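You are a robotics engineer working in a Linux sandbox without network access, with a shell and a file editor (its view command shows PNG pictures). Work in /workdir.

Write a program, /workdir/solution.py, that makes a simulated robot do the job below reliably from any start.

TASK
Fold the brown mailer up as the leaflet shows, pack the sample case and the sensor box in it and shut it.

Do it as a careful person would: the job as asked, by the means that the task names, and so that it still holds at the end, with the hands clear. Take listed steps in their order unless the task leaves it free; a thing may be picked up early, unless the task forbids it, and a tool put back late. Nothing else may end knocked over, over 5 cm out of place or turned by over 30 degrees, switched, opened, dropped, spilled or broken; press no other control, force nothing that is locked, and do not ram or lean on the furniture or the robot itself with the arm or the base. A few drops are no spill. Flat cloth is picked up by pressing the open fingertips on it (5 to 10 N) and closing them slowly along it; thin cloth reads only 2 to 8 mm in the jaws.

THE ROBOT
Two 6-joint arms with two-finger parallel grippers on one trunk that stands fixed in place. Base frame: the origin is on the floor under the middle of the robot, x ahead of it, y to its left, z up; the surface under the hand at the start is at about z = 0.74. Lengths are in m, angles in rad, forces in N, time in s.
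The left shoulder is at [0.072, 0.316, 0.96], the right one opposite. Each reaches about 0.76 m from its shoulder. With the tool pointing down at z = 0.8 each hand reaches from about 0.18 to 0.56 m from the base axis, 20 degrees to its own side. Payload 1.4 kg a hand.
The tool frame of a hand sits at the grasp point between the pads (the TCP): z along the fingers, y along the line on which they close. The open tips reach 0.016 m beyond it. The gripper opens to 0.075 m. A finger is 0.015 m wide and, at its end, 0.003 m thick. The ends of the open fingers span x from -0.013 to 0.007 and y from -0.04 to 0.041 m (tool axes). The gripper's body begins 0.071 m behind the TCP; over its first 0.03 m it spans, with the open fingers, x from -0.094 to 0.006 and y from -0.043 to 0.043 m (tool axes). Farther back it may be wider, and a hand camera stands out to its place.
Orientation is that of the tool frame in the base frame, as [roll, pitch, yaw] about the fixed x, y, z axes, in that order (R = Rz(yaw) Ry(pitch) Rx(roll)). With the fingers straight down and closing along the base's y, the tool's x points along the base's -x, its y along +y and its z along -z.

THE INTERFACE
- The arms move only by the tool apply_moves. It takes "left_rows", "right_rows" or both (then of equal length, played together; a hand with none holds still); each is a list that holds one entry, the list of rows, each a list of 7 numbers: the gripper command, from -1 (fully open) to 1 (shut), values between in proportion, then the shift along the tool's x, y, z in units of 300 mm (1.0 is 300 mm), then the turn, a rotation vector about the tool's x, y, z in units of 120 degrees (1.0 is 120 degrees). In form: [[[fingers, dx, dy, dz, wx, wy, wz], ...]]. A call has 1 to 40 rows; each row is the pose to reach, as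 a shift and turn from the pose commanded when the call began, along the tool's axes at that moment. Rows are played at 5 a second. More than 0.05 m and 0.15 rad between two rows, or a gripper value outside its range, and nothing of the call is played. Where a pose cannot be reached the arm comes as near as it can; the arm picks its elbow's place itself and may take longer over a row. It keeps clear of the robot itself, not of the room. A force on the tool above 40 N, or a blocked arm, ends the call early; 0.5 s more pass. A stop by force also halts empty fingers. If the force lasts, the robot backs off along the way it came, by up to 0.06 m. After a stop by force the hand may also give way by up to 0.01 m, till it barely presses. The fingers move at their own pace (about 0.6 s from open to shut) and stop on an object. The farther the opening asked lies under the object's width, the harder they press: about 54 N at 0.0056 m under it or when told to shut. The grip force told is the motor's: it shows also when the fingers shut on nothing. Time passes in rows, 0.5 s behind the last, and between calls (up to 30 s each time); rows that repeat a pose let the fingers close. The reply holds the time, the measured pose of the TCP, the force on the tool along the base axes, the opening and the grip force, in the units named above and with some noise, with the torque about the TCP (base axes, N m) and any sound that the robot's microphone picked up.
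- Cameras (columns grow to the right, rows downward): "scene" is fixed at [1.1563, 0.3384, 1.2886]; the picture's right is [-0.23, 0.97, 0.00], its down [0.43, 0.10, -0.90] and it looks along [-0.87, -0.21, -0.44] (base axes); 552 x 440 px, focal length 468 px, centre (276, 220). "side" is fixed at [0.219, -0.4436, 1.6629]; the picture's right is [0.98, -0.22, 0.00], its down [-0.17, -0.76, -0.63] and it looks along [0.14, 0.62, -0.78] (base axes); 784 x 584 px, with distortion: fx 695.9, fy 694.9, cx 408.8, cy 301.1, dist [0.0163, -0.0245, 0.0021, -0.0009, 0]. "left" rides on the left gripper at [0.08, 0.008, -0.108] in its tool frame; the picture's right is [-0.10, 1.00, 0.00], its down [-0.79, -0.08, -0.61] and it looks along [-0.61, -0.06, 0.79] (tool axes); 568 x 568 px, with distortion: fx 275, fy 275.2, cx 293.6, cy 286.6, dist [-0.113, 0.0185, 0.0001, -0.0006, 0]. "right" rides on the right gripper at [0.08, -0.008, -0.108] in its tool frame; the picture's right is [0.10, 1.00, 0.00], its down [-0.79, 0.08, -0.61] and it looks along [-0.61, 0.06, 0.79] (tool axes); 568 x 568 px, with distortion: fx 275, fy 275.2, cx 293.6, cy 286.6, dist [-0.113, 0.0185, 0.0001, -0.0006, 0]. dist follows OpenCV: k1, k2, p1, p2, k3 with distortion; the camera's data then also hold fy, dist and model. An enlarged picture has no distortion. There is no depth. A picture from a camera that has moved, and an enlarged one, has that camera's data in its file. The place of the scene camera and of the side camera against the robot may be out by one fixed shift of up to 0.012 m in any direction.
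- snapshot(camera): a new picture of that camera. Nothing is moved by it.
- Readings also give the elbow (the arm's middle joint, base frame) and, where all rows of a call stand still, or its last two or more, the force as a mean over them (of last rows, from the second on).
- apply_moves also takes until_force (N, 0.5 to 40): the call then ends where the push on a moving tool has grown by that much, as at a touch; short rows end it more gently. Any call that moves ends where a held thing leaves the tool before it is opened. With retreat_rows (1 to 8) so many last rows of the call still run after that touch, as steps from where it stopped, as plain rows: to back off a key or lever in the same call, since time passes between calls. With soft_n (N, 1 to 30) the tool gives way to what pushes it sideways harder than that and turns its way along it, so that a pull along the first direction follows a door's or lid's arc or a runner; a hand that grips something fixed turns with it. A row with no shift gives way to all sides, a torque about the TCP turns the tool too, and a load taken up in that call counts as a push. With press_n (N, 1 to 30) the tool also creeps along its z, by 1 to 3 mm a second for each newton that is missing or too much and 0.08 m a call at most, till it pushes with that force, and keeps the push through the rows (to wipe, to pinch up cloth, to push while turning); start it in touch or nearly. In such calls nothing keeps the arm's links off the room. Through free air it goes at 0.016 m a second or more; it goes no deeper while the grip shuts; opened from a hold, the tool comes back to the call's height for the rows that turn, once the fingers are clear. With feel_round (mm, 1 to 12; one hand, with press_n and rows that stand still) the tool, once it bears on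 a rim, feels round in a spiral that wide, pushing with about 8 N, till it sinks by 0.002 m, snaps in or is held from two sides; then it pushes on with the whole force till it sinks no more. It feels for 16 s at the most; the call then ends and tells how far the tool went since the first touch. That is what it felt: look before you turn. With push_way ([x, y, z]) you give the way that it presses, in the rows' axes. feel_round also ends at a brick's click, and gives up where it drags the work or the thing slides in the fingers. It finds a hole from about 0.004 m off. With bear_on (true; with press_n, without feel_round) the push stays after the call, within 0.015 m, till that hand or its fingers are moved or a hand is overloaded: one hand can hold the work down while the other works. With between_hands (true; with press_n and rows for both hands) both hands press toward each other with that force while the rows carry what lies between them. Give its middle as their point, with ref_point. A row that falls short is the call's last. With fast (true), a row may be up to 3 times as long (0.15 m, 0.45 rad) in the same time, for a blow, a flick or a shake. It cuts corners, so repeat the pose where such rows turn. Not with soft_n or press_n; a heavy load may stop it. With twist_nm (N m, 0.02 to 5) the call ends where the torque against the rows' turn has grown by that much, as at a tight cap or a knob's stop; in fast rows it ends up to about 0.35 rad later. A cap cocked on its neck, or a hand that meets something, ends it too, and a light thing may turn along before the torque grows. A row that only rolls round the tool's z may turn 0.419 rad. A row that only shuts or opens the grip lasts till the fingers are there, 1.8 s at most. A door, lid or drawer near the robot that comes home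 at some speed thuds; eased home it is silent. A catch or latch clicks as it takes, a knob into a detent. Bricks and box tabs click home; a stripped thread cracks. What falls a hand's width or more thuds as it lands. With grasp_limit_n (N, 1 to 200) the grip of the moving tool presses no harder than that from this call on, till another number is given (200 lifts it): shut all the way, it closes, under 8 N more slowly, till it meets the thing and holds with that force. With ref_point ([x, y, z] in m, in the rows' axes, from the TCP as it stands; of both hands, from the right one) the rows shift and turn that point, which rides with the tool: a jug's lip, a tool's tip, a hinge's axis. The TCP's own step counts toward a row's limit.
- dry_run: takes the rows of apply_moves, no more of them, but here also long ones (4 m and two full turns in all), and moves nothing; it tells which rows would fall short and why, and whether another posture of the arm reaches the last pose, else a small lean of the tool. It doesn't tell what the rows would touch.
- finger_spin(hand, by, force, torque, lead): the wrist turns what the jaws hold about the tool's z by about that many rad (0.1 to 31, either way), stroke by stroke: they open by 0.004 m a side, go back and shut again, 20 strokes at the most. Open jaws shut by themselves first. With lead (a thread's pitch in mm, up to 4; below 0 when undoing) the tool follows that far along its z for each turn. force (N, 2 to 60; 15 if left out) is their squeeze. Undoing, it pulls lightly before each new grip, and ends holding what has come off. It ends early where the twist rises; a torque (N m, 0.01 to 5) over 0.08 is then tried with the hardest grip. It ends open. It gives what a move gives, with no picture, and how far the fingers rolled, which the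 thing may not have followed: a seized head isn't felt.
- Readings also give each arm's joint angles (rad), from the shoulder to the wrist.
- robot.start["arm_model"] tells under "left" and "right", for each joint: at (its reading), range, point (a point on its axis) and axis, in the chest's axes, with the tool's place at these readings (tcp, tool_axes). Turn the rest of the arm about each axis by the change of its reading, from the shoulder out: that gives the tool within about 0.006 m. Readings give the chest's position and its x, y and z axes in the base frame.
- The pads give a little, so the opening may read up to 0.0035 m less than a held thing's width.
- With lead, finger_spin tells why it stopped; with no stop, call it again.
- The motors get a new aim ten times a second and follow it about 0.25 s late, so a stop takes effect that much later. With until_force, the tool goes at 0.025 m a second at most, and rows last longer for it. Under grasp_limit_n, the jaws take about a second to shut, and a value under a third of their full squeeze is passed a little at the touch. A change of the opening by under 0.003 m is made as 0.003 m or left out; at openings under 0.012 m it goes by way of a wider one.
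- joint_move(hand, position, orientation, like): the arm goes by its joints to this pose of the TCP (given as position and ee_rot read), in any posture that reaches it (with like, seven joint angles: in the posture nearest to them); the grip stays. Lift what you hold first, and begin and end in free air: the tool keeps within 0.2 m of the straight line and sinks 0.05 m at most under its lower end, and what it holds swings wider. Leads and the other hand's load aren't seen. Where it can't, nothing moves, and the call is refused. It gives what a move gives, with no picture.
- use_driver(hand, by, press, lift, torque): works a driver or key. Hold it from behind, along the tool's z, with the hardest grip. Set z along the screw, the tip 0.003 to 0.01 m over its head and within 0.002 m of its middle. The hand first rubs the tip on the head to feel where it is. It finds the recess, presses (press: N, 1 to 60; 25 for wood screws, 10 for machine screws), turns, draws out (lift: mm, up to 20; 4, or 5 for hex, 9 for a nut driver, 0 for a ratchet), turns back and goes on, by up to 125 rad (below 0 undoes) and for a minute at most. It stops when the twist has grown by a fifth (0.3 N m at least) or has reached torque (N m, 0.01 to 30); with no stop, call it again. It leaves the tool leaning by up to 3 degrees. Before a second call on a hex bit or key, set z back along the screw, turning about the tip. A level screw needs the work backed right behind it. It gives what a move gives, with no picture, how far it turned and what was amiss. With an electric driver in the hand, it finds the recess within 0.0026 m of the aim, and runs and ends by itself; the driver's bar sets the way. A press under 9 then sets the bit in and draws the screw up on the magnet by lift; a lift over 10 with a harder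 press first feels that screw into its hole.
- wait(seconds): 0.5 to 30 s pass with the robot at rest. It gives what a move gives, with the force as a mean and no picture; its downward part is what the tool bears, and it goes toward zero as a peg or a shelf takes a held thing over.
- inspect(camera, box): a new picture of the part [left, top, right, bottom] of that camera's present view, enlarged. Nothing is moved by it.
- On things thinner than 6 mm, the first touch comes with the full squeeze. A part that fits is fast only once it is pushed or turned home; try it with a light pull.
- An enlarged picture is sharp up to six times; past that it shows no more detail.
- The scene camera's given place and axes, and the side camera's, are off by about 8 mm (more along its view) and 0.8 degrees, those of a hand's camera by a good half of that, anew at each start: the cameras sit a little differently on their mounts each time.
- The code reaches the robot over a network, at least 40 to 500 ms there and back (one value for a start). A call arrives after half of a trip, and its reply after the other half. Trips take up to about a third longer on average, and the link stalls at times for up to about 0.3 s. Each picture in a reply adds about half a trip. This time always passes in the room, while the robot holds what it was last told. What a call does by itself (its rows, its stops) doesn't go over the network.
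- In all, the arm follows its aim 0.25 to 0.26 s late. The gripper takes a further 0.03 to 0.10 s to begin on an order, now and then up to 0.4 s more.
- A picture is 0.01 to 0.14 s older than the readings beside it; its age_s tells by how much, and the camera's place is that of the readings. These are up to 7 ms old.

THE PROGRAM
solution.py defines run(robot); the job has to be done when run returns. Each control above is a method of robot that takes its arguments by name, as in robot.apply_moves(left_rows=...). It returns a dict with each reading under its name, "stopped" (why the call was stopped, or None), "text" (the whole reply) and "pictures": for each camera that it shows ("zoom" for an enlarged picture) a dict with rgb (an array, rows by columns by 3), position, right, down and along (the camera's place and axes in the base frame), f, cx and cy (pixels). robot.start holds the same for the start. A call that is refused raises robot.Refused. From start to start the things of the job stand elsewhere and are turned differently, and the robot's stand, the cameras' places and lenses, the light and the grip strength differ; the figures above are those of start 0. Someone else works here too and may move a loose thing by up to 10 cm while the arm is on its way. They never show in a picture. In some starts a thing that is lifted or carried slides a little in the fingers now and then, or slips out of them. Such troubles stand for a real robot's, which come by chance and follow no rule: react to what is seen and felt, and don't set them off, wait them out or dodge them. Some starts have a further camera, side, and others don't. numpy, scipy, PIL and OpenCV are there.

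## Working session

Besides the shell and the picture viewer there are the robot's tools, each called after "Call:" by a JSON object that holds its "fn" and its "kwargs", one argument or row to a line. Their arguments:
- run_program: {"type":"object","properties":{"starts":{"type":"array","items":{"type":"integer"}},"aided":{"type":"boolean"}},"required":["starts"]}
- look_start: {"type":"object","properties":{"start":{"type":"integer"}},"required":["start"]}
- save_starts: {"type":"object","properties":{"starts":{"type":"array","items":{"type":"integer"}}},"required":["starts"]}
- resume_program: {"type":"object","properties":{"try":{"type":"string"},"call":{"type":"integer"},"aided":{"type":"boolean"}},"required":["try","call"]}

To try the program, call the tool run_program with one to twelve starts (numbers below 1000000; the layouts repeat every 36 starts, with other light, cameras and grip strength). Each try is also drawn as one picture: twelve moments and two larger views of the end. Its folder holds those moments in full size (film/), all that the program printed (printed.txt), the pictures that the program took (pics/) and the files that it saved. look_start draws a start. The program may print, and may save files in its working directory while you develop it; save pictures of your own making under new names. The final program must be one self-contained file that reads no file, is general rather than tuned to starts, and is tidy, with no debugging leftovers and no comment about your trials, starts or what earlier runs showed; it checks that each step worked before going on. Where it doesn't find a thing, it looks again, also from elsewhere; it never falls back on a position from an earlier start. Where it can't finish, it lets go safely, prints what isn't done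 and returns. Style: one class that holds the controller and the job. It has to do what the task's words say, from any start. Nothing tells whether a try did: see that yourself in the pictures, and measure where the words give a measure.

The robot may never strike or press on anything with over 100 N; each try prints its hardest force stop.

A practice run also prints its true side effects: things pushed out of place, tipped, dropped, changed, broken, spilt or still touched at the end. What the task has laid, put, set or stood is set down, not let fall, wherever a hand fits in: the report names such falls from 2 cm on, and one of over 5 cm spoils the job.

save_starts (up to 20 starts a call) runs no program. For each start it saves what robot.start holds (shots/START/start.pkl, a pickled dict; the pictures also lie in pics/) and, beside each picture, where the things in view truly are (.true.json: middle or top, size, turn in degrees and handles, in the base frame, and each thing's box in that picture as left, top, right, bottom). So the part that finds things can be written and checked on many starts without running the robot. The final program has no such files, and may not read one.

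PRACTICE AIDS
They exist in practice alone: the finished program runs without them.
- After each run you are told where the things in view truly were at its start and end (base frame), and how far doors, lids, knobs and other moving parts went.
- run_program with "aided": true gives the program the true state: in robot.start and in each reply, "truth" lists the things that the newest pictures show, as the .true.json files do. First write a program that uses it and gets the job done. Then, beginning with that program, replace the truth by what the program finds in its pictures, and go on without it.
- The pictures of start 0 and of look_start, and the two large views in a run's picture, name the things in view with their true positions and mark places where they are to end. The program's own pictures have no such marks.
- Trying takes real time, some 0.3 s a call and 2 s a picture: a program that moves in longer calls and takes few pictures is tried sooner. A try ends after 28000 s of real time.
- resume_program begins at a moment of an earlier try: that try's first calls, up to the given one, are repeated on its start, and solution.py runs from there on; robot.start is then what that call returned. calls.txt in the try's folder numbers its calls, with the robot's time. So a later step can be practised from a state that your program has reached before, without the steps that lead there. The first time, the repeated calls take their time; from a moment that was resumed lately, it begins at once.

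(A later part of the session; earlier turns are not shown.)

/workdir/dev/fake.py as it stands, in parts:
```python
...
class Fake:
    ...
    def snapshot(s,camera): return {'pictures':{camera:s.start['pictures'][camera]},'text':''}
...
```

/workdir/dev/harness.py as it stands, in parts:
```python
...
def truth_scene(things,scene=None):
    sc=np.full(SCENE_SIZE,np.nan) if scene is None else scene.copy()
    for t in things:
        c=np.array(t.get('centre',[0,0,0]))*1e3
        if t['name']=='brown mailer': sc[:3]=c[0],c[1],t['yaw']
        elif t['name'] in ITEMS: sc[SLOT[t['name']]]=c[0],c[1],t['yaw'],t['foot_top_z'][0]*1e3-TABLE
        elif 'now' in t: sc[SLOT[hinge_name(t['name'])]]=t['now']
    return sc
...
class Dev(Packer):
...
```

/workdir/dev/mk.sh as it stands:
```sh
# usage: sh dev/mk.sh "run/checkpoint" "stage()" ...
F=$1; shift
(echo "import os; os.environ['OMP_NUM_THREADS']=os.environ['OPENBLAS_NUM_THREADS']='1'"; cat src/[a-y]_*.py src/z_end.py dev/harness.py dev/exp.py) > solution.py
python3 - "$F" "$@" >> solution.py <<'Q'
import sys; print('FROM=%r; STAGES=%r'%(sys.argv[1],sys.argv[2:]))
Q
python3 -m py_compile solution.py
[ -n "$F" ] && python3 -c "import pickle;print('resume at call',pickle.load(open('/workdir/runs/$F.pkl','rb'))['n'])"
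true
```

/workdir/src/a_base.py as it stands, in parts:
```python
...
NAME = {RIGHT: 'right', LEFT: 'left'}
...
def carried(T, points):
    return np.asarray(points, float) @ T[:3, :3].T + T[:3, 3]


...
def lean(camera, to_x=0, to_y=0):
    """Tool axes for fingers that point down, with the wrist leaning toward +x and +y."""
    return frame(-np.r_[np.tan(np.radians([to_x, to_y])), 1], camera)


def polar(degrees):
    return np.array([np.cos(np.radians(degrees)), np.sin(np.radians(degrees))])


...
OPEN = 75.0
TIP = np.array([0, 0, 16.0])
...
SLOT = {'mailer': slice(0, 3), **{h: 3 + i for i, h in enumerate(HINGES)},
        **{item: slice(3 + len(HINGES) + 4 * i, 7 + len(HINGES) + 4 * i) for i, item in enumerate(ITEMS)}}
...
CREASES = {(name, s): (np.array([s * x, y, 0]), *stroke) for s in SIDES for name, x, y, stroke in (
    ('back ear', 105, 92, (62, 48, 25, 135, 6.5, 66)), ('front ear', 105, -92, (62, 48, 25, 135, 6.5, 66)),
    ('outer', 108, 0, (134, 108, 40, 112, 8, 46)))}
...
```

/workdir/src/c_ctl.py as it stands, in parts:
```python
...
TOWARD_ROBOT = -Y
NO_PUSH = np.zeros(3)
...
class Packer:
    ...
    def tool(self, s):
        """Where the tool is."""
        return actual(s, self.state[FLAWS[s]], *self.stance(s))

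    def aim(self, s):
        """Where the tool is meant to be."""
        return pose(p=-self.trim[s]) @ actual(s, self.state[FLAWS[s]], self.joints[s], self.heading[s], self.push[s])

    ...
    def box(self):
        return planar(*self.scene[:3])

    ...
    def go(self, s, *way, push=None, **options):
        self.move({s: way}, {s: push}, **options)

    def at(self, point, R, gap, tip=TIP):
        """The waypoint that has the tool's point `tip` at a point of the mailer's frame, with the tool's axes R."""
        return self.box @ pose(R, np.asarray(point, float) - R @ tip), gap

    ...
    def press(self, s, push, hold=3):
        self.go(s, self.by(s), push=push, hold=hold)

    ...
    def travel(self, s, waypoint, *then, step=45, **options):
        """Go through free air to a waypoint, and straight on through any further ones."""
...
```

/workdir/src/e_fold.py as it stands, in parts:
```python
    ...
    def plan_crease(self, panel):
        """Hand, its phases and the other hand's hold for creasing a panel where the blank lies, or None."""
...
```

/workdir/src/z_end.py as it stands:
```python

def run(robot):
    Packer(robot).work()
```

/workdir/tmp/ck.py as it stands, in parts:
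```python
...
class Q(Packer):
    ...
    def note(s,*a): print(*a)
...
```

```bash
cd /workdir; cat src/c_ctl.py
```

```text
# ---------------------------------------------------------------- the robot at work

FLAWS = {RIGHT: slice(0, 34), LEFT: slice(34, 68)}
SCENE = slice(68, 68 + SCENE_SIZE)
TOWARD_ROBOT = -Y
NO_PUSH = np.zeros(3)
MOST_TORQUE = 11.0
NUDGED, SHOVED = np.array([4, 4, 1.5]), np.array([20, 20, 5])


class Packer:
    """Drives the two arms, tracks the mailer through the hand cameras and does the job."""

    def __init__(self, robot):
        self.robot, self.reply = robot, robot.start
        self.state = np.r_[FLAW_MEAN, FLAW_MEAN, np.zeros(SCENE_SIZE)]
        self.cov = np.diag(np.r_[FLAW_SPREAD, FLAW_SPREAD, np.full(SCENE_SIZE, 0.01)] ** 2)
        self.sent = {s: self.read_pose(s) for s in SIDES}
        self.mount = {s: np.linalg.inv(self.sent[s]) @ mounted(self.reply['pictures'][NAME[s]]) for s in SIDES}
        self.joints = {s: self.read_joints(s) for s in SIDES}
        self.gap = {s: self.read_gap(s) for s in SIDES}
        self.heading = {s: np.zeros(6) for s in SIDES}
        self.push = {s: NO_PUSH for s in SIDES}
        self.trim = {s: np.zeros(3) for s in SIDES}
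        self.adrift, self.locked, self.grey, self.heard = set(), set(), {}, ''
        for item in ITEMS:
            self.forget(item)

    # ------------------------------------------------------------ readings and what is believed

    def read_pose(self, s):
        roll, pitch, yaw = self.reply[NAME[s] + '_ee_rot']
        return pose(spin(yaw * Z) @ spin(pitch * Y) @ spin(roll * X),
                    1000 * np.array(self.reply[NAME[s] + '_position']) - TABLE * Z)

    def read_joints(self, s):
        return np.delete(self.reply[NAME[s] + '_joint angles'], 2)

    def read_gap(self, s):
        return np.clip(1000 * self.reply[NAME[s] + '_finger_gap'], 0, OPEN)

    def stance(self, s):
        """An arm's joint readings, the way that they last went, and the hand's push."""
        q = self.read_joints(s)
        return q, np.tanh((inverse(s, self.sent[s]) - q) / 0.004), self.push[s]

    def tool(self, s):
        """Where the tool is."""
        return actual(s, self.state[FLAWS[s]], *self.stance(s))

    def aim(self, s):
        """Where the tool is meant to be."""
        return pose(p=-self.trim[s]) @ actual(s, self.state[FLAWS[s]], self.joints[s], self.heading[s], self.push[s])

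    def fingertip(self, s):
        """Where the point between the fingertips is, in the mailer's frame."""
        return carried(np.linalg.inv(self.box) @ self.tool(s), TIP)

    def lag(self, s):
        """How far the fingertips are from where they are meant to be, in the mailer's axes."""
        return self.fingertip(s) - carried(np.linalg.inv(self.box) @ self.aim(s), TIP)

    def camera(self, picture, flaws=None):
        """Where the camera was when it took a picture."""
        s = picture['hand']
        flaws = self.state[FLAWS[s]] if flaws is None else flaws
        return actual(s, flaws, *picture['stance']) @ stepped(self.mount[s], flaws[28:])

    @property
    def scene(self):
        return self.state[SCENE]

    @property
    def box(self):
        return planar(*self.scene[:3])

    def value(self, name):
        return self.scene[SLOT[name]].copy()

    def believe(self, name, value, spread):
        """Start afresh on a hinge angle or a thing's place."""
        index = np.atleast_1d(np.arange(len(self.state))[SCENE][SLOT[name]])
        self.cov[index] = self.cov[:, index] = 0
        self.state[index], self.cov[index, index] = value, np.square(spread)

    def doubt(self, name, spread):
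        index = np.arange(len(self.state))[SCENE][SLOT[name]]
        self.cov[index, index] += np.square(spread)

    def expect(self, angles, spread=7):
        for name, angle in angles.items():
            self.believe(name, angle, spread)

    def forget(self, item):
        self.believe(item, (-2000, 0, 0, -2000), 0.01)

    # ------------------------------------------------------------ moving

    def posture(self, s, T, heading=np.zeros(6), push=NO_PUSH):
        """The joint readings at which the tool truly has pose T."""
        asked = T
        for _ in range(2):
            q = inverse(s, asked)
            asked = forward(s, q)[0] @ np.linalg.inv(actual(s, self.state[FLAWS[s]], q, heading, push)) @ T
        return inverse(s, asked)

    def strained(self, s, waypoint, push):
        """The waypoint at which the motors must aim for the hand to push with a force at the given one."""
        q = self.posture(s, waypoint[0])
        T, points, axes = forward(s, q)
        q = q + torques(points, axes, T[:3, 3], push) / STIFFNESS
        return actual(s, self.state[FLAWS[s]], q, np.zeros(6), NO_PUSH), waypoint[1]

    def room(self, s, q, gap):
        """Least room between an arm at joint angles q and the robot or the table."""
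        arm = balls(s, q, gap)
        return min(from_body(s, arm), from_arm(arm, balls(-s, self.joints[-s], self.gap[-s])))

    def reachable(self, s, T, gap, slack=0.04):
        q = self.posture(s, T)
        return leeway(q) > slack and self.room(s, q, gap) > 14

    def spare(self, ways):
        """Least room that the hands have at their waypoints: to the joints' limits, the robot and each other."""
        arms, least = {s: [] for s in SIDES}, np.inf
        for s, way in ways.items():
            for T, gap in way:
                q = self.posture(s, T)
                arms[s].append(balls(s, q, gap))
                least = min(least, 300 * leeway(q), from_body(s, arms[s][-1]))
                if least < 0:
                    return least
        return min([least, *itertools.starmap(from_arm, itertools.product(*arms.values()))])

    def choose(self, variants, ways, enough=24):
        """The first variant whose waypoints have room enough, else the roomiest, else None."""
        best, most = None, 6
        for variant in variants:
            spare = self.spare(ways(variant))
            if spare > most:
                best, most = variant, spare
            if most > enough:
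                break
        self.note('choose',most) if most<15 and best is not None and self.tell else 0
        return best

    def headroom(self, s, q, gap):
        """Least room between an arm and anything known."""
        arm = balls(s, q, gap)
        arm[:, :3] = carried(actual(s, self.state[FLAWS[s]], q, np.zeros(6), NO_PUSH) @ np.linalg.inv(forward(s, q)[0]),
                             arm[:, :3])
        return min(self.room(s, q, gap), (arm[:, 2] - arm[:, 3]).min(), from_things(arm, placed(self.scene)).min())

    def move(self, ways, push=None, step=20, turn=5, hold=1, late=False, **options):
        """Lead the hands through their waypoints (tool pose, gap), `step` mm and `turn` degrees a row at most.

        The joints are soft, so each row is sent ahead of its pose by the joints' friction and by
        what makes the hand push with the force (N, in the mailer's axes) given for it. The push builds
        up at once, or else late on the way.
        """
        count, here = max(map(len, ways.values())), {s: self.aim(s) for s in ways}
        paths = {s: [] for s in ways}
        for k in range(count):
            goals = {s: way[min(k, len(way) - 1)] for s, way in ways.items()}
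            legs = {s: between(here[s], goals[s][0]) for s in ways}
            n = int(max(max(np.linalg.norm(d[:3]) / step, np.degrees(np.linalg.norm(d[3:])) / turn)
                        for d in legs.values())) + 1
            for s, (T, gap) in goals.items():
                paths[s] += [(stepped(here[s], legs[s] * j / n), gap) for j in range(1, n + 1)]
                here[s] = T
        rows = {s: [] for s in ways}
        for s, path in paths.items():
            before = self.push[s]
            after = self.box[:3, :3] @ push[s] if push and push.get(s) is not None else before
            nominal, points, axes = forward(s, self.posture(s, path[-1][0]))
            after = after / max(1, abs(torques(points, axes, nominal[:3, 3], after)).max() / MOST_TORQUE)
            for k, (T, gap) in enumerate(path + path[-1:] * hold):
                share = ((k + 1) / len(path)) ** 3 if late else (k + 1) / min(3, len(path) + hold)
                self.push[s] = before + (after - before) * min(1, share)
                q = self.posture(s, pose(p=self.trim[s]) @ T, self.heading[s], self.push[s])
                q = np.clip(q, JOINT_LOW + 0.01, JOINT_HIGH - 0.01)
                self.heading[s] = np.clip(self.heading[s] + (q - self.joints[s]) / 0.004, -1, 1)
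                self.joints[s] = q
                nominal, points, axes = forward(s, q)
                q = q + self.heading[s] * FRICTION + torques(points, axes, nominal[:3, 3], self.push[s]) / STIFFNESS
                rows[s].append((forward(s, np.clip(q, JOINT_LOW + 0.008, JOINT_HIGH - 0.008))[0], gap))
        self.play(rows, options)

    def slack(self, s):
        """Whether a hand that was sent far beyond what it presses on has stopped pressing."""
        return (np.linalg.norm(self.push[s]) > 17 and np.linalg.norm(self.reply[NAME[s] + '_force']) < 10
                and np.linalg.norm(between(self.sent[s], self.read_pose(s))[:3]) > 60)

    def play(self, rows, options):
        """Send poses as rows, split as the robot asks.

        A call ends where the fingers come off something, which makes both hands go slack; they then go on.
        """
        rows = {s: list(way) for s, way in rows.items()}
        while rows[min(rows)]:
            here, batch, done = dict(self.sent), {s: [] for s in rows}, []
            for k in range(len(rows[min(rows)])):
                legs = {s: between(here[s], way[k][0]) for s, way in rows.items()}
                n = int(max(max(np.linalg.norm(d[:3]) / 48, np.linalg.norm(d[3:]) / 0.145) for d in legs.values())) + 1
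                if len(done) + n > 40:
                    break
                done += [k] * (n - 1) + [k + 1]
                for s, way in rows.items():
                    for j in range(1, n + 1):
                        d = between(self.sent[s], stepped(here[s], legs[s] * j / n))
                        batch[s].append(np.r_[1 - 2 * way[k][1] / OPEN, d[:3] / 300, d[3:] / np.radians(120)].tolist())
                    here[s] = way[k][0]
            self.reply = self.robot.apply_moves(**{NAME[s] + '_rows': [batch[s]] for s in rows}, **options)
            text, stopped = self.reply['text'], self.reply['stopped']
            self.heard += ''.join(re.findall('heard:.*', text))
            row = re.search(r'stopped in row (\d+)', text)
            played = max(1, done[min(int(row[1]), len(done)) - 1]) if stopped and row else done[-1]
            for s, way in rows.items():
                self.sent[s], self.gap[s] = here[s], way[played - 1][1]
                del way[:min(played, len(way) - 1) if stopped else played]
                if f'{NAME[s]} hand out of reach' in text:
                    self.adrift.add(s)
            options = {}
            if not stopped and any(map(self.slack, SIDES)):
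                stopped, self.adrift = 'it gave way', set(SIDES)
            if stopped:
                wanted, self.sent = self.sent, {s: self.read_pose(s) for s in SIDES}
                if 'left the tool' not in text:
                    self.joints, self.push = {s: self.read_joints(s) for s in SIDES}, dict.fromkeys(SIDES, NO_PUSH)
                    raise RuntimeError('a hand met something: ' + str(stopped))
                rows = {s: rows.get(s) or [(wanted[s], self.gap[s])] * len(rows[-s]) for s in SIDES}

    def go(self, s, *way, push=None, **options):
        self.move({s: way}, {s: push}, **options)

    def at(self, point, R, gap, tip=TIP):
        """The waypoint that has the tool's point `tip` at a point of the mailer's frame, with the tool's axes R."""
        return self.box @ pose(R, np.asarray(point, float) - R @ tip), gap

    def pinching(self, panel, angles, point, way, camera, gap=0, back=0):
        """The waypoint with the fingertips either side of a point of a panel, the fingers along `way` in its plane."""
        T = folded(panel, angles)
        R = T[:3, :3] @ frame((*way, 0), (*camera, 0))
        return self.at(carried(T, (*point, CARD / 2)) - back * R[:, 2], R, gap)

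    def shifted(self, waypoint, shift, back=0):
        """A waypoint shifted in the mailer's axes, and drawn back along the fingers."""
        return pose(p=self.box[:3, :3] @ shift) @ waypoint[0] @ pose(p=-back * Z), waypoint[1]

    def by(self, s, shift=(0, 0, 0), gap=None, back=0):
        return self.shifted((self.aim(s), self.gap[s] if gap is None else gap), shift, back)

    def settle(self, s, axes=(1, 1, 1)):
        """Make up for what friction has left of the way to the present waypoint."""
        for _ in range(3):
            lag, waypoint = self.lag(s) * axes, self.by(s)
            if np.linalg.norm(lag) > 1.3:
                self.trim[s] = np.clip(self.trim[s] - self.box[:3, :3] @ lag, -8, 8)
                self.go(s, waypoint, hold=2)

    def press(self, s, push, hold=3):
        self.go(s, self.by(s), push=push, hold=hold)

    def grip(self, s, gap, hold=3, push=None, **options):
        self.go(s, self.by(s, gap=gap), push=push, hold=hold, **options)

    def route(self, s, goal, gap):
        """Joint angles along the roomiest short way to a posture, and the room that it lacks."""
        start, wide = self.joints[s], max(gap, self.gap[s])
        wanted = min(18, self.headroom(s, start, wide) - 2, self.headroom(s, goal, wide) - 2)
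        rest = self.posture(s, self.rest(s)[0])

        def raised(q, height):
            q = np.clip(inverse(s, pose(p=height * Z) @ forward(s, q)[0]), JOINT_LOW + 0.03, JOINT_HIGH - 0.03)
            return q if leeway(q) > 0 else rest

        tried = []
        for vias in ([], [raised(start, 50)], [raised(goal, 50)], [raised(start, 60), raised(goal, 60)],
                     [raised(start, 130), raised(goal, 130)], [rest], [raised(start, 70), rest, raised(goal, 70)]):
            stops = [start, *vias, goal]
            path = [q for a, b in zip(stops[:-1], stops[1:])
                    for q in np.linspace(a, b, int(abs((b - a) * [15, 15, 15, 11, 11, 9]).max()) + 2)[1:]]
            tried.append((path, max(0, wanted - min(self.headroom(s, q, wide) for q in path))))
            if not tried[-1][1]:
                break
        return min(tried, key=lambda entry: entry[1])

    def travel(self, s, waypoint, *then, step=45, **options):
        """Go through free air to a waypoint, and straight on through any further ones."""
        (T, gap), self.trim[s] = waypoint, np.zeros(3)
        path, _ = self.route(s, np.clip(self.posture(s, T), JOINT_LOW + 0.01, JOINT_HIGH - 0.01), gap)
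        way = [(actual(s, self.state[FLAWS[s]], q, np.zeros(6), NO_PUSH), gap) for q in path[:-1]]
        self.go(s, *way, waypoint, *then, push=NO_PUSH, step=step, turn=8, **options)
        if s in self.adrift:
            self.aim_anew(s)

    def aim_anew(self, s):
        """After a pose that it could not reach, tell the robot outright where the hand belongs."""
        R, p = self.sent[s][:3, :3], self.sent[s][:3, 3]
        angles = np.arctan2(R[2, 1], R[2, 2]), -np.arcsin(R[2, 0]), np.arctan2(R[1, 0], R[0, 0])
        try:
            self.reply = self.robot.joint_move(hand=NAME[s], position=((p + TABLE * Z) / 1000).tolist(),
                                               orientation=list(map(float, angles)))
            self.adrift.remove(s)
        except self.robot.Refused:
            self.sent[s] = self.read_pose(s)

    def approach(self, goals):
        """Take both hands through free air to their waypoints, one after the other."""
        def room(s):
            return self.room(s, self.posture(s, goals[s][0]), goals[s][1])

        first = max(SIDES, key=room)
        if room(first) < 20:
            self.retire(-first)
        for s in (first, -first):
            self.travel(s, goals[s])

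    def viewpoint(self, s, eye, target, roll=0, gap=OPEN):
        """The waypoint at which the hand's camera is at `eye` and has `target` in the free part of its picture."""
        sight = np.subtract(target, eye)
        R = frame(sight, about(Z, roll) @ ((SHOULDER[s] - eye) * [1, 1, 0])) @ about(Y, 12)
        return pose(R, eye - R @ self.mount[s][:3, 3]), gap

    def rest(self, s, gap=OPEN):
        return self.viewpoint(s, np.array([290, -330 * s, 330]), (390, -190 * s, 0), gap=gap)

    def retire(self, s):
        self.travel(s, self.rest(s, self.gap[s]))

    # ------------------------------------------------------------ looking

    def shoot(self, s):
        """A picture from a hand's camera, with the arms masked out."""
        picture = dict(self.robot.snapshot(camera=NAME[s])['pictures'][NAME[s]], hand=s, stance=self.stance(s))
        if s not in self.grey:
            light = picture['rgb'][::3, ::3].reshape(-1, 3) + 40.0
            self.grey[s] = np.median(np.log(light[:, :2] / light[:, 1:]), 0).astype('f4')
        arms = []
        for t in SIDES:
            arms.append(balls(t, self.read_joints(t), self.read_gap(t)))
            arms[-1][:, :3] = carried(self.tool(t) @ np.linalg.inv(self.read_pose(t)), arms[-1][:, :3])
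        develop(picture, self.camera(picture), np.vstack([*arms, BEAM_BALLS]), self.grey[s])
        colours(picture, self.camera(picture))
        return picture

    def views(self, pictures):
        return [(picture, self.camera(picture)) for picture in pictures]

    def sensitivity(self, s, measure):
        """How a measure, given as a function of one arm's flaws, changes with the whole state."""
        flaws, slope = self.state[FLAWS[s]], np.zeros((len(measure(self.state[FLAWS[s]])), len(self.state)))
        slope[:, FLAWS[s]] = np.transpose([(measure(flaws + d) - measure(flaws - d)) / (2 * d.sum())
                                           for d in np.diag(FLAW_SPREAD / 10)])
        return slope

    def uncertainty(self, picture):
        """How a picture's camera and the scene depend on the state, and their covariance."""
        camera = self.camera(picture)
        slope = np.vstack([self.sensitivity(picture['hand'], lambda flaws: between(camera, self.camera(picture, flaws))),
                           np.eye(len(self.state))[SCENE]])
        wobble = np.r_[[0.8] * 3, [0.004] * 3, np.zeros(SCENE_SIZE)] * (1 + np.linalg.norm(picture['stance'][2]) / 8)
        return slope, slope @ self.cov @ slope.T + np.diag(wobble ** 2)

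    def guessed(self, angles):
        scene = self.scene.copy()
        scene[[SLOT[name] for name in angles]] = list(angles.values())
        return scene

    def refold(self, pictures, places):
        """Try the mailer at some places, then each loose fold at all its angles, and keep what fits the pictures best."""
        def fitted(guess, place=None):
            scene = self.guessed(guess)
            scene[:3] = scene[:3] if place is None else place
            scores, changes, *_ = zip(*[fit(picture, camera, scene, doubt) for picture, camera, doubt in views])
            index = [0, 1, 2, *[SLOT[name] for name in guess]]
            scene[index] += np.mean(changes, 0)[6:][index]
            return sum(scores), scene

        self.expect({name: self.value(name) for name in HINGES if name not in self.locked}, 6)
        self.believe('mailer', self.value('mailer'), SHOVED / 2)
        views = [(picture, self.camera(picture), self.uncertainty(picture)[1]) for picture in pictures]
        self.state[SCENE] = max((fitted({}, place) for place in places), key=lambda entry: entry[0])[1]
        for guesses in 2 * [guesses for guesses in FOLDS if not self.locked & set(guesses[0])]:
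            kept, scene = fitted({name: self.value(name) for name in guesses[0]})
            self.state[SCENE] = max((kept + 3, scene), *map(fitted, guesses), key=lambda entry: entry[0])[1]

    def look(self, s, *guesses, picture=None):
        """Fit the scene to a new picture, starting from each guess at some angles, and take up what it tells.

        Gives for each body the share of its edges found, or None where too little of it was in view.
        """
        picture = picture or self.shoot(s)
        for name in HINGES:
            self.doubt(name, 4 if 10 < self.value(name) < 82 else 0)
        camera, (slope, doubt), fits = self.camera(picture), self.uncertainty(picture), []
        for guess, moved in itertools.product(guesses or [{}], (False, True)):
            scene, wider = self.guessed(guess), doubt.copy()
            wider[6:9, 6:9] += moved * np.diag(np.square(SHOVED))
            score, *result = fit(picture, camera, scene, wider)
            fits.append((score - moved * (4 + 0.1 * abs(score)), moved, scene, wider, *result))
        _, moved, scene, doubt, change, left, shown, quality = max(fits, key=lambda entry: entry[0])
        found = shown @ quality / max(shown.sum(), 1)
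        if found > 0.45:
            self.doubt('mailer', moved * SHOVED)
            gain = self.cov @ np.linalg.solve(doubt, slope).T
            self.state[SCENE] = scene
            self.state += gain @ change
            self.cov -= gain @ (doubt - left) @ gain.T
            self.cov = (self.cov + self.cov.T) / 2
        seen = {name: share if amount > 6 and found > 0.45 else None for name, amount, share in zip(BODIES, shown, quality)}
        seen['mailer'] = shown[:len(PANELS)] @ quality[:len(PANELS)] / max(shown[:len(PANELS)].sum(), 25)
        return seen

    def find_fingertips(self, s, picture):
        """Learn how the camera sits on the hand from where the open fingertips show."""
        found = 0
        for finger in SIDES:
            tip = np.array([[6, finger * (self.read_gap(s) / 2 + 1.2), 15.7]])

            def pixel(flaws):
                return pixels(picture, stepped(self.mount[s], flaws[28:]), tip)[0]

            expected = pixel(self.state[FLAWS[s]])
            seen = apex(picture, expected)
            if seen is not None:
                slope = self.sensitivity(s, pixel)
                spread = slope @ self.cov @ slope.T + 0.7 ** 2 * np.eye(2)
                if (seen - expected) @ np.linalg.solve(spread, seen - expected) < 25:
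                    gain = self.cov @ np.linalg.solve(spread, slope).T
                    self.state += gain @ (seen - expected)
                    self.cov -= gain @ spread @ gain.T
                    found += 1
        return found
```

```bash
cd /workdir; cat dev/harness.py; cat dev/sum.sh dev/l.sh; grep -n "CREASES" -A8 src/a_base.py | head -30; grep -n "^def lean" -A8 src/a_base.py
```

```text
# ================= development harness (not part of the final program)
import pickle,os,time,traceback,json
np.set_printoptions(precision=1,suppress=True,linewidth=200)
def hinge_name(n):
    n=n.replace('brown mailer ',''); s=1 if n.startswith('right') else -1
    for k,v in (('tuck flap','flap'),('wing',('wing',s)),('lid','lid'),('front ear',('front ear',s)),('back ear',('back ear',s)),('outer',('outer',s)),('top',('ridge',s)),('inner',('inner',s)),('front wall','front'),('back wall','back')):
        if k in n: return v
def short(n): return n[:5] if isinstance(n,str) else 'rl'[n[1]<0]+''.join(w[0] for w in n[0].split())
def truth_scene(things,scene=None):
    sc=np.full(SCENE_SIZE,np.nan) if scene is None else scene.copy()
    for t in things:
        c=np.array(t.get('centre',[0,0,0]))*1e3
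        if t['name']=='brown mailer': sc[:3]=c[0],c[1],t['yaw']
        elif t['name'] in ITEMS: sc[SLOT[t['name']]]=c[0],c[1],t['yaw'],t['foot_top_z'][0]*1e3-TABLE
        elif 'now' in t: sc[SLOT[hinge_name(t['name'])]]=t['now']
    return sc
class Spy:
    def __init__(s,robot,dev): s.robot=robot; s.dev=dev; s.start=robot.start; s.Refused=robot.Refused
    def __getattr__(s,name):
        def call(**k):
            d=s.dev; d.n+=1; r=getattr(s.robot,name)(**k)
            for l in r['text'].split('\n'):
                if l.startswith(('stopped','heard','left hand','right hand')): d.note('   >',l[:200])
            d.truth=r.get('truth',[])
            return r
        return call
class Dev(Packer):
    def __init__(s,robot):
        s.log=open('log.txt','a'); s.n=0; s.told={}; s.bias=None; s.tell=True
        s.robot=Spy(robot,s)
        if not FROM: Packer.__init__(s,s.robot)
    def note(s,*a): print(s.n,*[round(float(x),2) if isinstance(x,(float,np.floating)) else x for x in a],file=s.log,flush=True)
    def save(s,name):
        d={k:v for k,v in s.__dict__.items() if k not in('robot','log','views','skip')}; d['reply']={k:v for k,v in s.reply.items() if k!='pictures'}
        pickle.dump(d,open(f'{name}.pkl','wb')); s.note('CHECKPOINT',name,'t',s.reply['clock'],'real %.0f'%(time.time()-T0),'cpu %.0f'%time.process_time())
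    def shoot(s,h):
        p=Packer.shoot(s,h); p['dev']=d=dict(h=h,n=s.n,reply=dict({k:v for k,v in s.reply.items() if k!='pictures'},truth=s.truth),pic={k:v for k,v in p.items() if k not in('light','tint','card','clear','rgb','white','red','blue','green','hand','stance')},jpg=cv2.imencode('.png',p['rgb'])[1],**{k:pickle.loads(pickle.dumps(getattr(s,k))) for k in('state','cov','sent','push','grey','joints','gap','heading','mount')})
        os.makedirs('looks',exist_ok=True); pickle.dump(d,open(f'looks/{s.n:04d}.pkl','wb')); return p
    def look(s,h,*g,picture=None,**k):
        picture=picture or s.shoot(h); c0=s.camera(picture); b0=s.box; d=picture['dev']; d.update(state=s.state.copy(),cov=s.cov.copy(),guesses=g,kw=k); s.shot=d['reply']
        seen=Packer.look(s,h,*g,picture=picture,**k); d.update(after=s.state.copy()); pickle.dump(d,open(f'looks/{d["n"]:04d}.pkl','wb'))
        tr=truth_scene(s.shot.get('truth',[])); sc=s.scene; txt=[]
        tip=lambda c,b:carried(np.linalg.inv(b)@c@np.linalg.inv(s.mount[h]),TIP)
        txt.append(f'd{tip(s.camera(picture),s.box)-tip(c0,b0)} box{sc[:3]}')
        if np.isfinite(tr[0]):
            e=sc[:3]-tr[:3]; e[2]=wrapped(e[2]); txt.append(f'e{e}')
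        for n in HINGES:
            i=SLOT[n]; bad=abs(sc[i]-tr[i])>3
            if bad or abs(sc[i]-s.told.get(n,0))>2.5: txt.append(f'{short(n)}={sc[i]:.0f}'+(f'!{tr[i]:.0f}' if bad else '')+(f'({seen[n]:.1f})' if seen[n] is not None else '(-)')); s.told[n]=sc[i]
        for n in ITEMS:
            i=SLOT[n]
            if sc[i][0]>0 and seen[n] is not None and (np.linalg.norm(sc[i]-s.told.get(n,0))>1.5):
                e=(sc[i]-tr[i])[:3]; e[2]=wrapped(e[2],180); txt.append(f'{short(n)}{sc[i][:3]}({seen[n]:.1f})'+(f'e{e}' if np.isfinite(e[0]) else '')); s.told[n]=sc[i].copy()
        s.note('look',NAME[h][0],'%.2f'%seen['mailer'],*txt); return seen
    def play(s,rows,options):
        n=len(rows[min(rows)]); worst={}
        for k in range(n):
            A={h:balls(h,inverse(h,rows[h][k][0] if h in rows else s.sent[h]),rows[h][k][1] if h in rows else s.gap[h]) for h in SIDES}
            worst['arms']=min(worst.get('arms',99),from_arm(A[1],A[-1])+4)
            for h in rows: worst['body']=min(worst.get('body',99),from_body(h,A[h])); worst['limit']=min(worst.get('limit',99),1000*leeway(inverse(h,rows[h][k][0]))+1)
        bad={k:round(v) for k,v in worst.items() if v<10}
        if bad: s.note('TIGHT',[NAME[h] for h in rows],bad)
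        Packer.play(s,rows,options)
    def route(s,h,goal,gap):
        r=Packer.route(s,h,goal,gap)
        if r[1]>5: s.note('ROUTE lacks',NAME[h],r[1])
        return r
    def find_fingertips(s,h,p):
        k=Packer.find_fingertips(s,h,p); s.note('tips',k,s.state[FLAWS[h]][28:31]); return k
    def peek(s,h,tag=''):
        s.robot.snapshot(camera=NAME[h]); s.rep(h,tag)
    def rep(s,h,tag=''):
        e=s.box[:3,:3].T@(carried(s.tool(h),TIP)-carried(s.aim(h),TIP)); tr=truth_scene(s.truth)
        s.note(tag,NAME[h][0],'err',e,'gap %.1f'%s.read_gap(h),*([f'box{tr[:3]}'] if np.abs(tr[:3]-s.told.get('box',0)).max()>1.5 and not s.told.update(box=tr[:3]) else []),*[f'{short(n)}:{tr[SLOT[n]]:.0f}' for n in HINGES if abs(tr[SLOT[n]]-s.told.get(n,0))>3])
def _wrap(name):
    def f(s,*a,**k):
        if name in s.skip: return
        s.note('==',name,*a); r=getattr(Packer,name)(s,*a,**k); s.save(f'{name}{s.n}'); return r
    setattr(Dev,name,f)
for _n in 'survey clear_away crease_blank stand_walls latch fold_tray pack crease_flap fold_wings lower_lid tuck'.split(): _wrap(_n)
def _let_go(s):
    import sys
    e=sys.exc_info()[1]
    if e is not None: s.note('MISHAP',e,[f.name for f in traceback.extract_tb(e.__traceback__)][1:]); s.save(f'mishap{s.n}')
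    Packer.let_go(s)
Dev.let_go=_let_go; Dev.skip=()
def _rest(s,k): s.skip='survey clear_away crease_blank fold_tray pack'.split()[:k]; s.work()
Dev.go_on=_rest
T0=time.time()
def run(robot):
    cv2.setNumThreads(1)
    b=Dev(robot)
    if FROM: b.trim={s:np.zeros(3) for s in SIDES}; b.locked=set(); b.__dict__.update(pickle.load(open('/workdir/runs/'+FROM+'.pkl','rb')))
    try:
        for st in STAGES:
            b.note('==',st); eval('b.'+st); b.save(''.join(c for c in st if c.isalnum() or c in '-_'))
    except Exception:
        b.note(traceback.format_exc()[-900:]); print(traceback.format_exc()[-300:])
# usage: sh dev/sum.sh RUN  -> one-screen summary
for d in runs/$1_*; do echo "## $d $(grep CHECKPOINT $d/log.txt | tail -1 | cut -d' ' -f3-)"; grep -E "MISHAP|ROUTE|stopped|out of reach|Error|near |shove|^[0-9]+ depth${2:+|$2}" $d/log.txt | sed -E "s/\[ +/[/g; s/  +/ /g; s/'//g; s/\[(attempt, )?f, /[/" | cut -c1-${W:-140} | head -${H:-8}; done
# usage: sh dev/l.sh RUN:START from to [grep -v]
d=runs/$(echo $1 | sed 's/:/_start/'); awk -v a=$2 -v b=$3 '$1+0>=a && $1+0<=b' $d/log.txt | grep -Ev "CHECK|File|~~${4:+|$4}" | sed -E 's/\[ +/[/g; s/ +\]/]/g; s/  +/ /g; s/\. / /g; s/\.\]/]/g; s/ look / /; s/ gap 7[45][.0-9]*//' | cut -c1-${W:-125}
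312:CREASES = {(name, s): (np.array([s * x, y, 0]), *stroke) for s in SIDES for name, x, y, stroke in (
313-    ('back ear', 105, 92, (62, 48, 25, 135, 6.5, 66)), ('front ear', 105, -92, (62, 48, 25, 135, 6.5, 66)),
314-    ('outer', 108, 0, (134, 108, 40, 112, 8, 46)))}
315-
316-
317-def footprint(item, T):
318-    """The x and y of the corners of an item at a pose, and of the middles of its long sides."""
319-    return carried(T, grid((-1, 0, 1), (-1, 1), [0]) * ITEMS[item] / 2)[:, :2]
320-
77:def lean(camera, to_x=0, to_y=0):
78-    """Tool axes for fingers that point down, with the wrist leaning toward +x and +y."""
79-    return frame(-np.r_[np.tan(np.radians([to_x, to_y])), 1], camera)
80-
81-
82-def polar(degrees):
83-    return np.array([np.cos(np.radians(degrees)), np.sin(np.radians(degrees))])
84-
85-
```

```bash
cd /workdir; for r in 0 24; do echo "# $r"; grep -E "edge |pried|swept|MISHAP" runs/103_start$r/log.txt | sed -E 's/\[ +/[/g; s/ +\]/]/g; s/  +/ /g; s/\. / /g; s/ gap 7[45][.0-9]*//' | sed -n '13,40p' | cut -c1-110; done
```

```text
# 0
135 edge r err [4.9 -3.6 0.4] rfe:67
138 pried r err [-11.2 1.3 4.5] rfe:67
140 swept r err [0.9 -1.4 -2.3] rfe:67
146 edge r err [3.5 -3.5 0.2] rr:-0 lfe:67
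149 pried r err [-11 0.1 5.4] rr:-0 lfe:67
151 swept r err [0.4 -1.4 -2.4] rr:-0 lfe:67
157 edge r err [-0.5 -3.2 1.1] lfe:67
160 pried r err [-11.2 1.3 4.1] lfe:67
162 swept r err [1.2 -0.2 -1.5] lfe:67
168 edge r err [4.9 -3.4 0.] lfe:67 lbe:66
171 pried r err [-11.9 2 4.2] lfe:67 lbe:66
173 swept r err [1.7 -0.8 -2.] lfe:67 lbe:66
175 MISHAP the outer does not stay up ['f', 'crease_blank', 'crease']
207 edge r err [4 -3.1 0.4] rfe:67 ro:0 rr:-0
210 pried r err [-10.1 2 4.4] rfe:67 ro:0 rr:-0
212 swept r err [1.2 -1.6 -3.3] rfe:67 ro:0 rr:-0
218 edge r err [7.3 -3.2 0.3] ro:0
221 pried r err [-11.4 0.9 4.6] ro:0
223 swept r err [1.8 -0.9 -3.5] ro:-0
229 edge r err [5 -3.2 0.4] lfe:67
232 pried r err [-12.2 1.6 4.] lfe:67
234 swept r err [2.5 -1.1 -3.7] lfe:67
240 edge r err [3.8 -3.3 0.3] rr:0 lfe:67 lbe:66
243 pried r err [-11.1 1 4.2] lfe:67 lbe:66
245 swept r err [2.6 -0.6 -2.6] lfe:67 lbe:66
247 MISHAP the outer does not stay up ['f', 'crease_blank', 'crease']
279 edge r err [5.1 -3.6 0.2] rfe:67 ro:0 rr:-0
282 pried r err [-11.4 1.9 4.5] rfe:67 rr:-0
# 24
146 edge r err [7.1 -3.3 0.2]
149 pried r err [-12.2 -0.4 3.2]
151 swept r err [1.6 -1.4 -3.2]
157 edge r err [6.2 -3.7 -0.3] rr:-0
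160 pried r err [-12.5 -1.7 3.5]
162 swept r err [1.5 -0.9 -3.6]
168 edge r err [0.8 -2.3 1.1] rr:-0
171 pried r err [-12.9 -0.7 2.8] box[325 4 -88.] rr:0
173 swept r err [1.1 -2 -3.4]
179 edge r err [5.1 -3.3 0.3]
182 pried r err [-13 -1 2.7]
184 swept r err [1.7 -2.5 -3.5]
186 MISHAP the outer does not stay up ['f', 'crease_blank', 'crease']
229 edge r err [8.6 -3.5 -0.] lfe:68
232 pried r err [-12.3 -0.6 3.8] lfe:68
234 swept r err [1.1 -2.5 -4.] lfe:68
240 edge r err [8.8 -3.6 -0.3]
243 pried r err [-12.6 -0.6 3.]
245 swept r err [1.4 -2.5 -4.1]
251 edge r err [-0.1 -3.3 1.1] rr:-0 lbe:68
254 pried r err [-13.1 -1.2 3.2] rr:0 lbe:68
256 swept r err [2 -1.7 -4.] lbe:68
262 edge r err [0.7 -2.7 1.] rbe:69 lbe:68
265 pried r err [-12.9 -0.7 2.7] lbe:68
267 swept r err [1.2 -3.6 -4.1] lbe:68
269 MISHAP the outer does not stay up ['f', 'crease_blank', 'crease']
301 edge r err [0.6 -3.8 0.8] rr:-0
304 pried r err [-12.5 -2 3.2]
```

```bash
cd /workdir; cat > dev/exp.py <<'Q'
def _pry(b,mode,force=8,s=1):
    panel=('outer',s); out=s*X
    h,phases,hold=b.plan_crease(panel)
    L=[]
    def tell(t):
        T=np.linalg.inv(b.box)@b.tool(s); tip=carried(T,TIP+np.sign(T[0,1]*s)*OPEN/2*Y); tr=truth_scene(b.truth); F=b.box[:3,:3].T@b.reply[NAME[s]+'_force']
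        L.append('%s x%.0f z%.0f F%.0f [%.0f %.0f %.0f]'%(t,s*tip[0],tip[2],s*F[0],*tr[[SLOT[(n,s)] for n in('outer','ridge','inner')]]))
    R=(np.linalg.inv(b.box)@phases['ease'][0][0])[:3,:3]; L.append(str(np.round(R[:,2]*100)))
    b.travel(s,*phases['hover']); b.robot.snapshot(camera=NAME[s])
    b.go(s, *phases['touch'], step=3, hold=0)
    b.press(s, -force * out - 2 * Z); tell('P')
    b.go(s, *phases['ease'], push=-force * (out + 0.2 * Z), step=0.7, hold=0); tell('E')
    b.go(s, *phases['lift'], push=-force * (out + 0.2 * Z), step=8, hold=0); tell('L')
    if mode==0: b.go(s, *phases['bend'], push=-3.5 * out, step=8); tell('B')
    if mode==1:
        for w,f in zip(phases['bend'],(5,4,3.5)): b.go(s,w,push=-f*out-max(0,f-4)*0.4*Z,step=8,hold=0); tell(f)
    b.note(mode,force,*L)
    b.go(s,*phases['bend'][::-1],*phases['lift'][::-1],push=-2*out,step=8); b.go(s,phases['touch'][0],push=NO_PUSH)
Dev.pry=_pry
Q
sh dev/mk.sh 103_start0/mishap175 "pry(0)" "pry(1)" "pry(0)" "pry(1)" "pry(0,9.5)" "pry(1,9.5)"
```

```text
resume at call 175
```

Call:
{"fn": "resume_program", "kwargs": {
  "try": "103_start0",
  "call": 175,
  "aided": true
}}

```text
start 0: the program ran to its end; ended at 491 s after 60 calls; force stops 0; side effects: mailer is still touched; picture: runs/106_start0/film.png
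truly, at the start (base frame, m): brown mailer middle [0.276, 0.125, 0.741], turned -59.0 degrees; sample case middle [0.415, 0.515, 0.749], turned 140.0 degrees; brown mailer inside top [0.279, 0.127, 0.743], turned -59.0 degrees; sensor box middle [0.397, -0.258, 0.75], turned -43.0 degrees; brown mailer left inner wall middle [0.166, 0.307, 0.741], turned to 0.0 degrees (shut 90.0, open 0.0); brown mailer left wall top middle [0.184, 0.276, 0.741], turned to 0.0 degrees (shut 90.0, open 0.0); brown mailer left back ear middle [0.29, 0.291, 0.741], turned to 0.0 degrees (shut 90.0, open 0.0); brown mailer left lid wing middle [0.383, 0.331, 0.741], turned to 0.0 degrees (shut 90.0, open 0.0); brown mailer left outer wall middle [0.203, 0.246, 0.741], turned to 0.0 degrees (shut 90.0, open 0.0); brown mailer right inner wall middle [0.385, -0.057, 0.741], turned to 0.0 degrees (shut 90.0, open 0.0); brown mailer right front ear middle [0.262, -0.041, 0.741], turned to -0.0 degrees (shut 90.0, open 0.0); brown mailer left front ear middle [0.122, 0.19, 0.741], turned to -0.0 degrees (shut 90.0, open 0.0); brown mailer right wall top middle [0.367, -0.027, 0.741], turned to 0.0 degrees (shut 90.0, open 0.0); brown mailer right outer wall middle [0.349, 0.004, 0.741], turned to 0.0 degrees (shut 90.0, open 0.0)
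truly, at the end (base frame, m): brown mailer middle [0.317, -0.002, 0.741], turned -89.0 degrees; sample case middle [0.415, 0.515, 0.749], turned 140.0 degrees; brown mailer inside top [0.321, -0.002, 0.743], turned -89.0 degrees; sensor box middle [0.39, -0.378, 0.75], turned -30.0 degrees; brown mailer right inner wall middle [0.319, -0.215, 0.743], turned to 0.3 degrees (shut 90.0, open 0.0); brown mailer right wall top middle [0.318, -0.179, 0.742], turned to 0.2 degrees (shut 90.0, open 0.0); brown mailer right outer wall middle [0.318, -0.143, 0.742], turned to 0.7 degrees (shut 90.0, open 0.0); brown mailer left outer wall middle [0.315, 0.139, 0.742], turned to 0.0 degrees (shut 90.0, open 0.0); brown mailer front wall middle [0.218, -0.003, 0.742], turned to 0.0 degrees (shut 90.0, open 0.0); brown mailer left front ear middle [0.218, 0.113, 0.769], turned to 67.3 degrees (shut 90.0, open 0.0); brown mailer back wall middle [0.416, -0.001, 0.741], turned to 0.0 degrees (shut 90.0, open 0.0); brown mailer left back ear middle [0.413, 0.116, 0.769], turned to 66.0 degrees (shut 90.0, open 0.0); brown mailer left wall top middle [0.315, 0.174, 0.742], turned to -0.0 degrees (shut 90.0, open 0.0); brown mailer right front ear middle [0.22, -0.12, 0.769], turned to 67.1 degrees (shut 90.0, open 0.0); brown mailer right back ear middle [0.415, -0.119, 0.769], turned to 65.1 degrees (shut 90.0, open 0.0); brown mailer left inner wall middle [0.315, 0.21, 0.742], turned to -0.0 degrees (shut 90.0, open 0.0)
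truly, parts that move: brown mailer left inner wall turns from 90 (shut) to 0 (open) degrees: 0 at the start, 0 to 0 on the way, -0 at the end; brown mailer left wall top turns from 90 (shut) to 0 (open) degrees: 0 at the start, 0 to 0 on the way, -0 at the end; brown mailer left back ear turns from 90 (shut) to 0 (open) degrees: 0 at the start, 0 to 66.1 on the way, 66 at the end; brown mailer left lid wing turns from 90 (shut) to 0 (open) degrees: 0 at the start, 0 to 0 on the way, 0 at the end; brown mailer left outer wall turns from 90 (shut) to 0 (open) degrees: 0 at the start, 0 to 0 on the way, 0 at the end; brown mailer right inner wall turns from 90 (shut) to 0 (open) degrees: 0 at the start, -0.7 to 10.9 on the way, 0.3 at the end; brown mailer right front ear turns from 90 (shut) to 0 (open) degrees: -0 at the start, -0 to 67.2 on the way, 67.1 at the end; brown mailer left front ear turns from 90 (shut) to 0 (open) degrees: -0 at the start, -0 to 67.3 on the way, 67.3 at the end
```

```bash
cd /workdir; grep -Ev "CHECK|==" runs/106_start0/log.txt | cut -c1-330
```

```text
182 0 8 [  -9.   -0. -100.] P x249 z0 F8 [0 -0 0] E x242 z3 F6 [1 -0 0] L x238 z26 F8 [3 8 8] B x197 z82 F-2 [0 -0 -0]
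193 1 8 [  -9.   -0. -100.] P x244 z0 F8 [0 -0 0] E x242 z4 F7 [1 -0 0] L x238 z27 F8 [3 8 8] 5 x232 z46 F3 [10 10 10] 4 x207 z66 F0 [1 -1 -0] 3.5 x197 z81 F-1 [1 -1 -0]
202 0 8 [  -9.   -0. -100.] P x243 z1 F8 [0 -0 0] E x242 z4 F8 [1 -0 0] L x239 z26 F7 [3 8 8] B x198 z82 F-1 [0 -0 -0]
213 1 8 [  -9.   -0. -100.] P x245 z0 F8 [0 -0 -0] E x242 z4 F6 [2 -0 -0] L x239 z26 F7 [3 8 8] 5 x233 z47 F3 [10 10 10] 4 x207 z66 F-1 [1 -1 -1] 3.5 x197 z82 F-2 [1 -1 -1]
222 0 9.5 [  -9.   -0. -100.] P x243 z1 F9 [0 -0 -0] E x242 z3 F8 [1 -0 -0] L x238 z26 F8 [2 9 9] B x197 z82 F-1 [0 0 0]
233 1 9.5 [  -9.   -0. -100.] P x242 z0 F9 [0 0 0] E x242 z3 F9 [1 0 0] L x238 z27 F9 [2 9 9] 5 x231 z48 F3 [10 11 11] 4 x205 z68 F-1 [1 0 0] 3.5 x197 z82 F-2 [1 0 0]
```

```bash
cd /workdir; cat > dev/exp.py <<'Q'
def _pry(b,t0,t1,shrink,f1=3.5,top=38,force=8,s=1,staged=True):
    panel=('outer',s); out=s*X; hinge=CREASES[panel][0]; edge=134
    R0=np.linalg.inv(b.box)@b.aim(s); flip=1 if R0[1,0]<0 else -1
    def arc(angle, radius, tilt=t0, z=0):
        (cos, sin), R = polar(angle), lean(flip * TOWARD_ROBOT, s * tilt, 0)
        return b.at(hinge + radius * (cos * out + sin * Z) + z * Z, R, OPEN, TIP + np.sign(R[:, 1] @ out) * OPEN / 2 * Y)
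    L=[]
    def tell(t):
        T=np.linalg.inv(b.box)@b.tool(s); tip=carried(T,TIP+np.sign(T[0,1]*s)*OPEN/2*Y); tr=truth_scene(b.truth); F=b.box[:3,:3].T@b.reply[NAME[s]+'_force']
        L.append('x%.0f z%.0f F%.0f [%.0f %.0f %.0f]'%(s*tip[0],tip[2],s*F[0],*tr[[SLOT[(n,s)] for n in('outer','ridge','inner')]]))
    b.go(s,arc(0,edge+16,z=30),push=NO_PUSH); b.robot.snapshot(camera=NAME[s])
    b.go(s, arc(0, edge + 12, z=12), arc(0, edge + 9, z=-1), arc(0, edge, z=-1), step=3, hold=0)
    b.press(s, -force * out - 2 * Z)
    b.go(s, arc(0,edge,z=4), push=-force * (out + 0.2 * Z), step=0.7, hold=0)
    b.go(s, arc(6,edge),arc(12,edge), push=-force * (out + 0.2 * Z), step=8, hold=0)
    W=[arc(12 + (top - 12) * k, edge * (1 - shrink * k), t0 + (t1-t0) * k) for k in (0.33, 0.67, 1)]
    if staged:
        for w in W: b.go(s,w,push=-f1*out,step=8,hold=0); tell(0)
    else: b.go(s,*W,push=-f1*out,step=8); tell(0)
    b.note(t0,t1,shrink,f1,*L)
    b.go(s,*W[::-1],arc(5,edge),push=-1*out,step=8); b.go(s,arc(0,edge+12,z=12),push=NO_PUSH)
Dev.pry=_pry
Q
sh dev/mk.sh 103_start0/mishap175 "pry(5,5,0.04,top=30)" "pry(5,20,0,top=30)" "pry(20,20,0.04,top=30)" "pry(5,5,0,top=30,staged=False)" "pry(20,20,0,top=30,staged=False)" "pry(20,5,0,top=30)" "pry(5,5,0,2,top=30)" "pry(12,12,0,5,top=30)"
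```

```text
resume at call 175
```

Call:
{"fn": "resume_program", "kwargs": {
  "try": "103_start0",
  "call": 175,
  "aided": true
}}

```text
start 0: the program ran to its end; ended at 414 s after 18 calls; force stops 1, the hardest at 40 N; side effects: mailer is still touched; picture: runs/107_start0/film.png
truly, at the start (base frame, m): brown mailer middle [0.276, 0.125, 0.741], turned -59.0 degrees; sample case middle [0.415, 0.515, 0.749], turned 140.0 degrees; brown mailer inside top [0.279, 0.127, 0.743], turned -59.0 degrees; sensor box middle [0.397, -0.258, 0.75], turned -43.0 degrees; brown mailer left inner wall middle [0.166, 0.307, 0.741], turned to 0.0 degrees (shut 90.0, open 0.0); brown mailer left wall top middle [0.184, 0.276, 0.741], turned to 0.0 degrees (shut 90.0, open 0.0); brown mailer left back ear middle [0.29, 0.291, 0.741], turned to 0.0 degrees (shut 90.0, open 0.0); brown mailer left lid wing middle [0.383, 0.331, 0.741], turned to 0.0 degrees (shut 90.0, open 0.0); brown mailer left outer wall middle [0.203, 0.246, 0.741], turned to 0.0 degrees (shut 90.0, open 0.0); brown mailer right inner wall middle [0.385, -0.057, 0.741], turned to 0.0 degrees (shut 90.0, open 0.0); brown mailer right front ear middle [0.262, -0.041, 0.741], turned to -0.0 degrees (shut 90.0, open 0.0); brown mailer left front ear middle [0.122, 0.19, 0.741], turned to -0.0 degrees (shut 90.0, open 0.0); brown mailer right wall top middle [0.367, -0.027, 0.741], turned to 0.0 degrees (shut 90.0, open 0.0); brown mailer right outer wall middle [0.349, 0.004, 0.741], turned to 0.0 degrees (shut 90.0, open 0.0)
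truly, at the end (base frame, m): brown mailer middle [0.317, -0.003, 0.741], turned -89.0 degrees; sample case middle [0.415, 0.515, 0.749], turned 140.0 degrees; brown mailer inside top [0.321, -0.003, 0.743], turned -89.0 degrees; sensor box middle [0.39, -0.378, 0.75], turned -30.0 degrees; brown mailer right wall top middle [0.318, -0.18, 0.742], turned to -0.3 degrees (shut 90.0, open 0.0); brown mailer right inner wall middle [0.319, -0.216, 0.742], turned to -0.3 degrees (shut 90.0, open 0.0); brown mailer right outer wall middle [0.318, -0.144, 0.742], turned to 0.3 degrees (shut 90.0, open 0.0); brown mailer left outer wall middle [0.315, 0.138, 0.742], turned to 0.0 degrees (shut 90.0, open 0.0); brown mailer front wall middle [0.218, -0.004, 0.742], turned to 0.1 degrees (shut 90.0, open 0.0); brown mailer back wall middle [0.416, -0.002, 0.741], turned to -0.0 degrees (shut 90.0, open 0.0); brown mailer left front ear middle [0.218, 0.112, 0.769], turned to 67.3 degrees (shut 90.0, open 0.0); brown mailer left back ear middle [0.413, 0.115, 0.769], turned to 66.0 degrees (shut 90.0, open 0.0); brown mailer left wall top middle [0.315, 0.173, 0.742], turned to -0.0 degrees (shut 90.0, open 0.0); brown mailer right front ear middle [0.22, -0.121, 0.769], turned to 67.2 degrees (shut 90.0, open 0.0); brown mailer right back ear middle [0.416, -0.12, 0.769], turned to 65.1 degrees (shut 90.0, open 0.0); brown mailer left inner wall middle [0.314, 0.209, 0.742], turned to 0.0 degrees (shut 90.0, open 0.0)
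truly, parts that move: brown mailer left inner wall turns from 90 (shut) to 0 (open) degrees: 0 at the start, 0 to 0 on the way, 0 at the end; brown mailer left wall top turns from 90 (shut) to 0 (open) degrees: 0 at the start, 0 to 0 on the way, -0 at the end; brown mailer left back ear turns from 90 (shut) to 0 (open) degrees: 0 at the start, 0 to 66.1 on the way, 66 at the end; brown mailer left lid wing turns from 90 (shut) to 0 (open) degrees: 0 at the start, 0 to 0 on the way, 0 at the end; brown mailer left outer wall turns from 90 (shut) to 0 (open) degrees: 0 at the start, 0 to 0 on the way, 0 at the end; brown mailer right inner wall turns from 90 (shut) to 0 (open) degrees: 0 at the start, -0.8 to 10.8 on the way, -0.3 at the end; brown mailer right front ear turns from 90 (shut) to 0 (open) degrees: -0 at the start, -0 to 67.2 on the way, 67.2 at the end; brown mailer left front ear turns from 90 (shut) to 0 (open) degrees: -0 at the start, -0 to 67.3 on the way, 67.3 at the end
  File "solution.py", line 825, in play
    raise RuntimeError('a hand met something: ' + str(stopped))
RuntimeError: a hand met something: stopped in row 3 (left hand): the force on the tool passed its limit at 40 N (the readings are from after the stop); the commanded pose is now the measured one
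```

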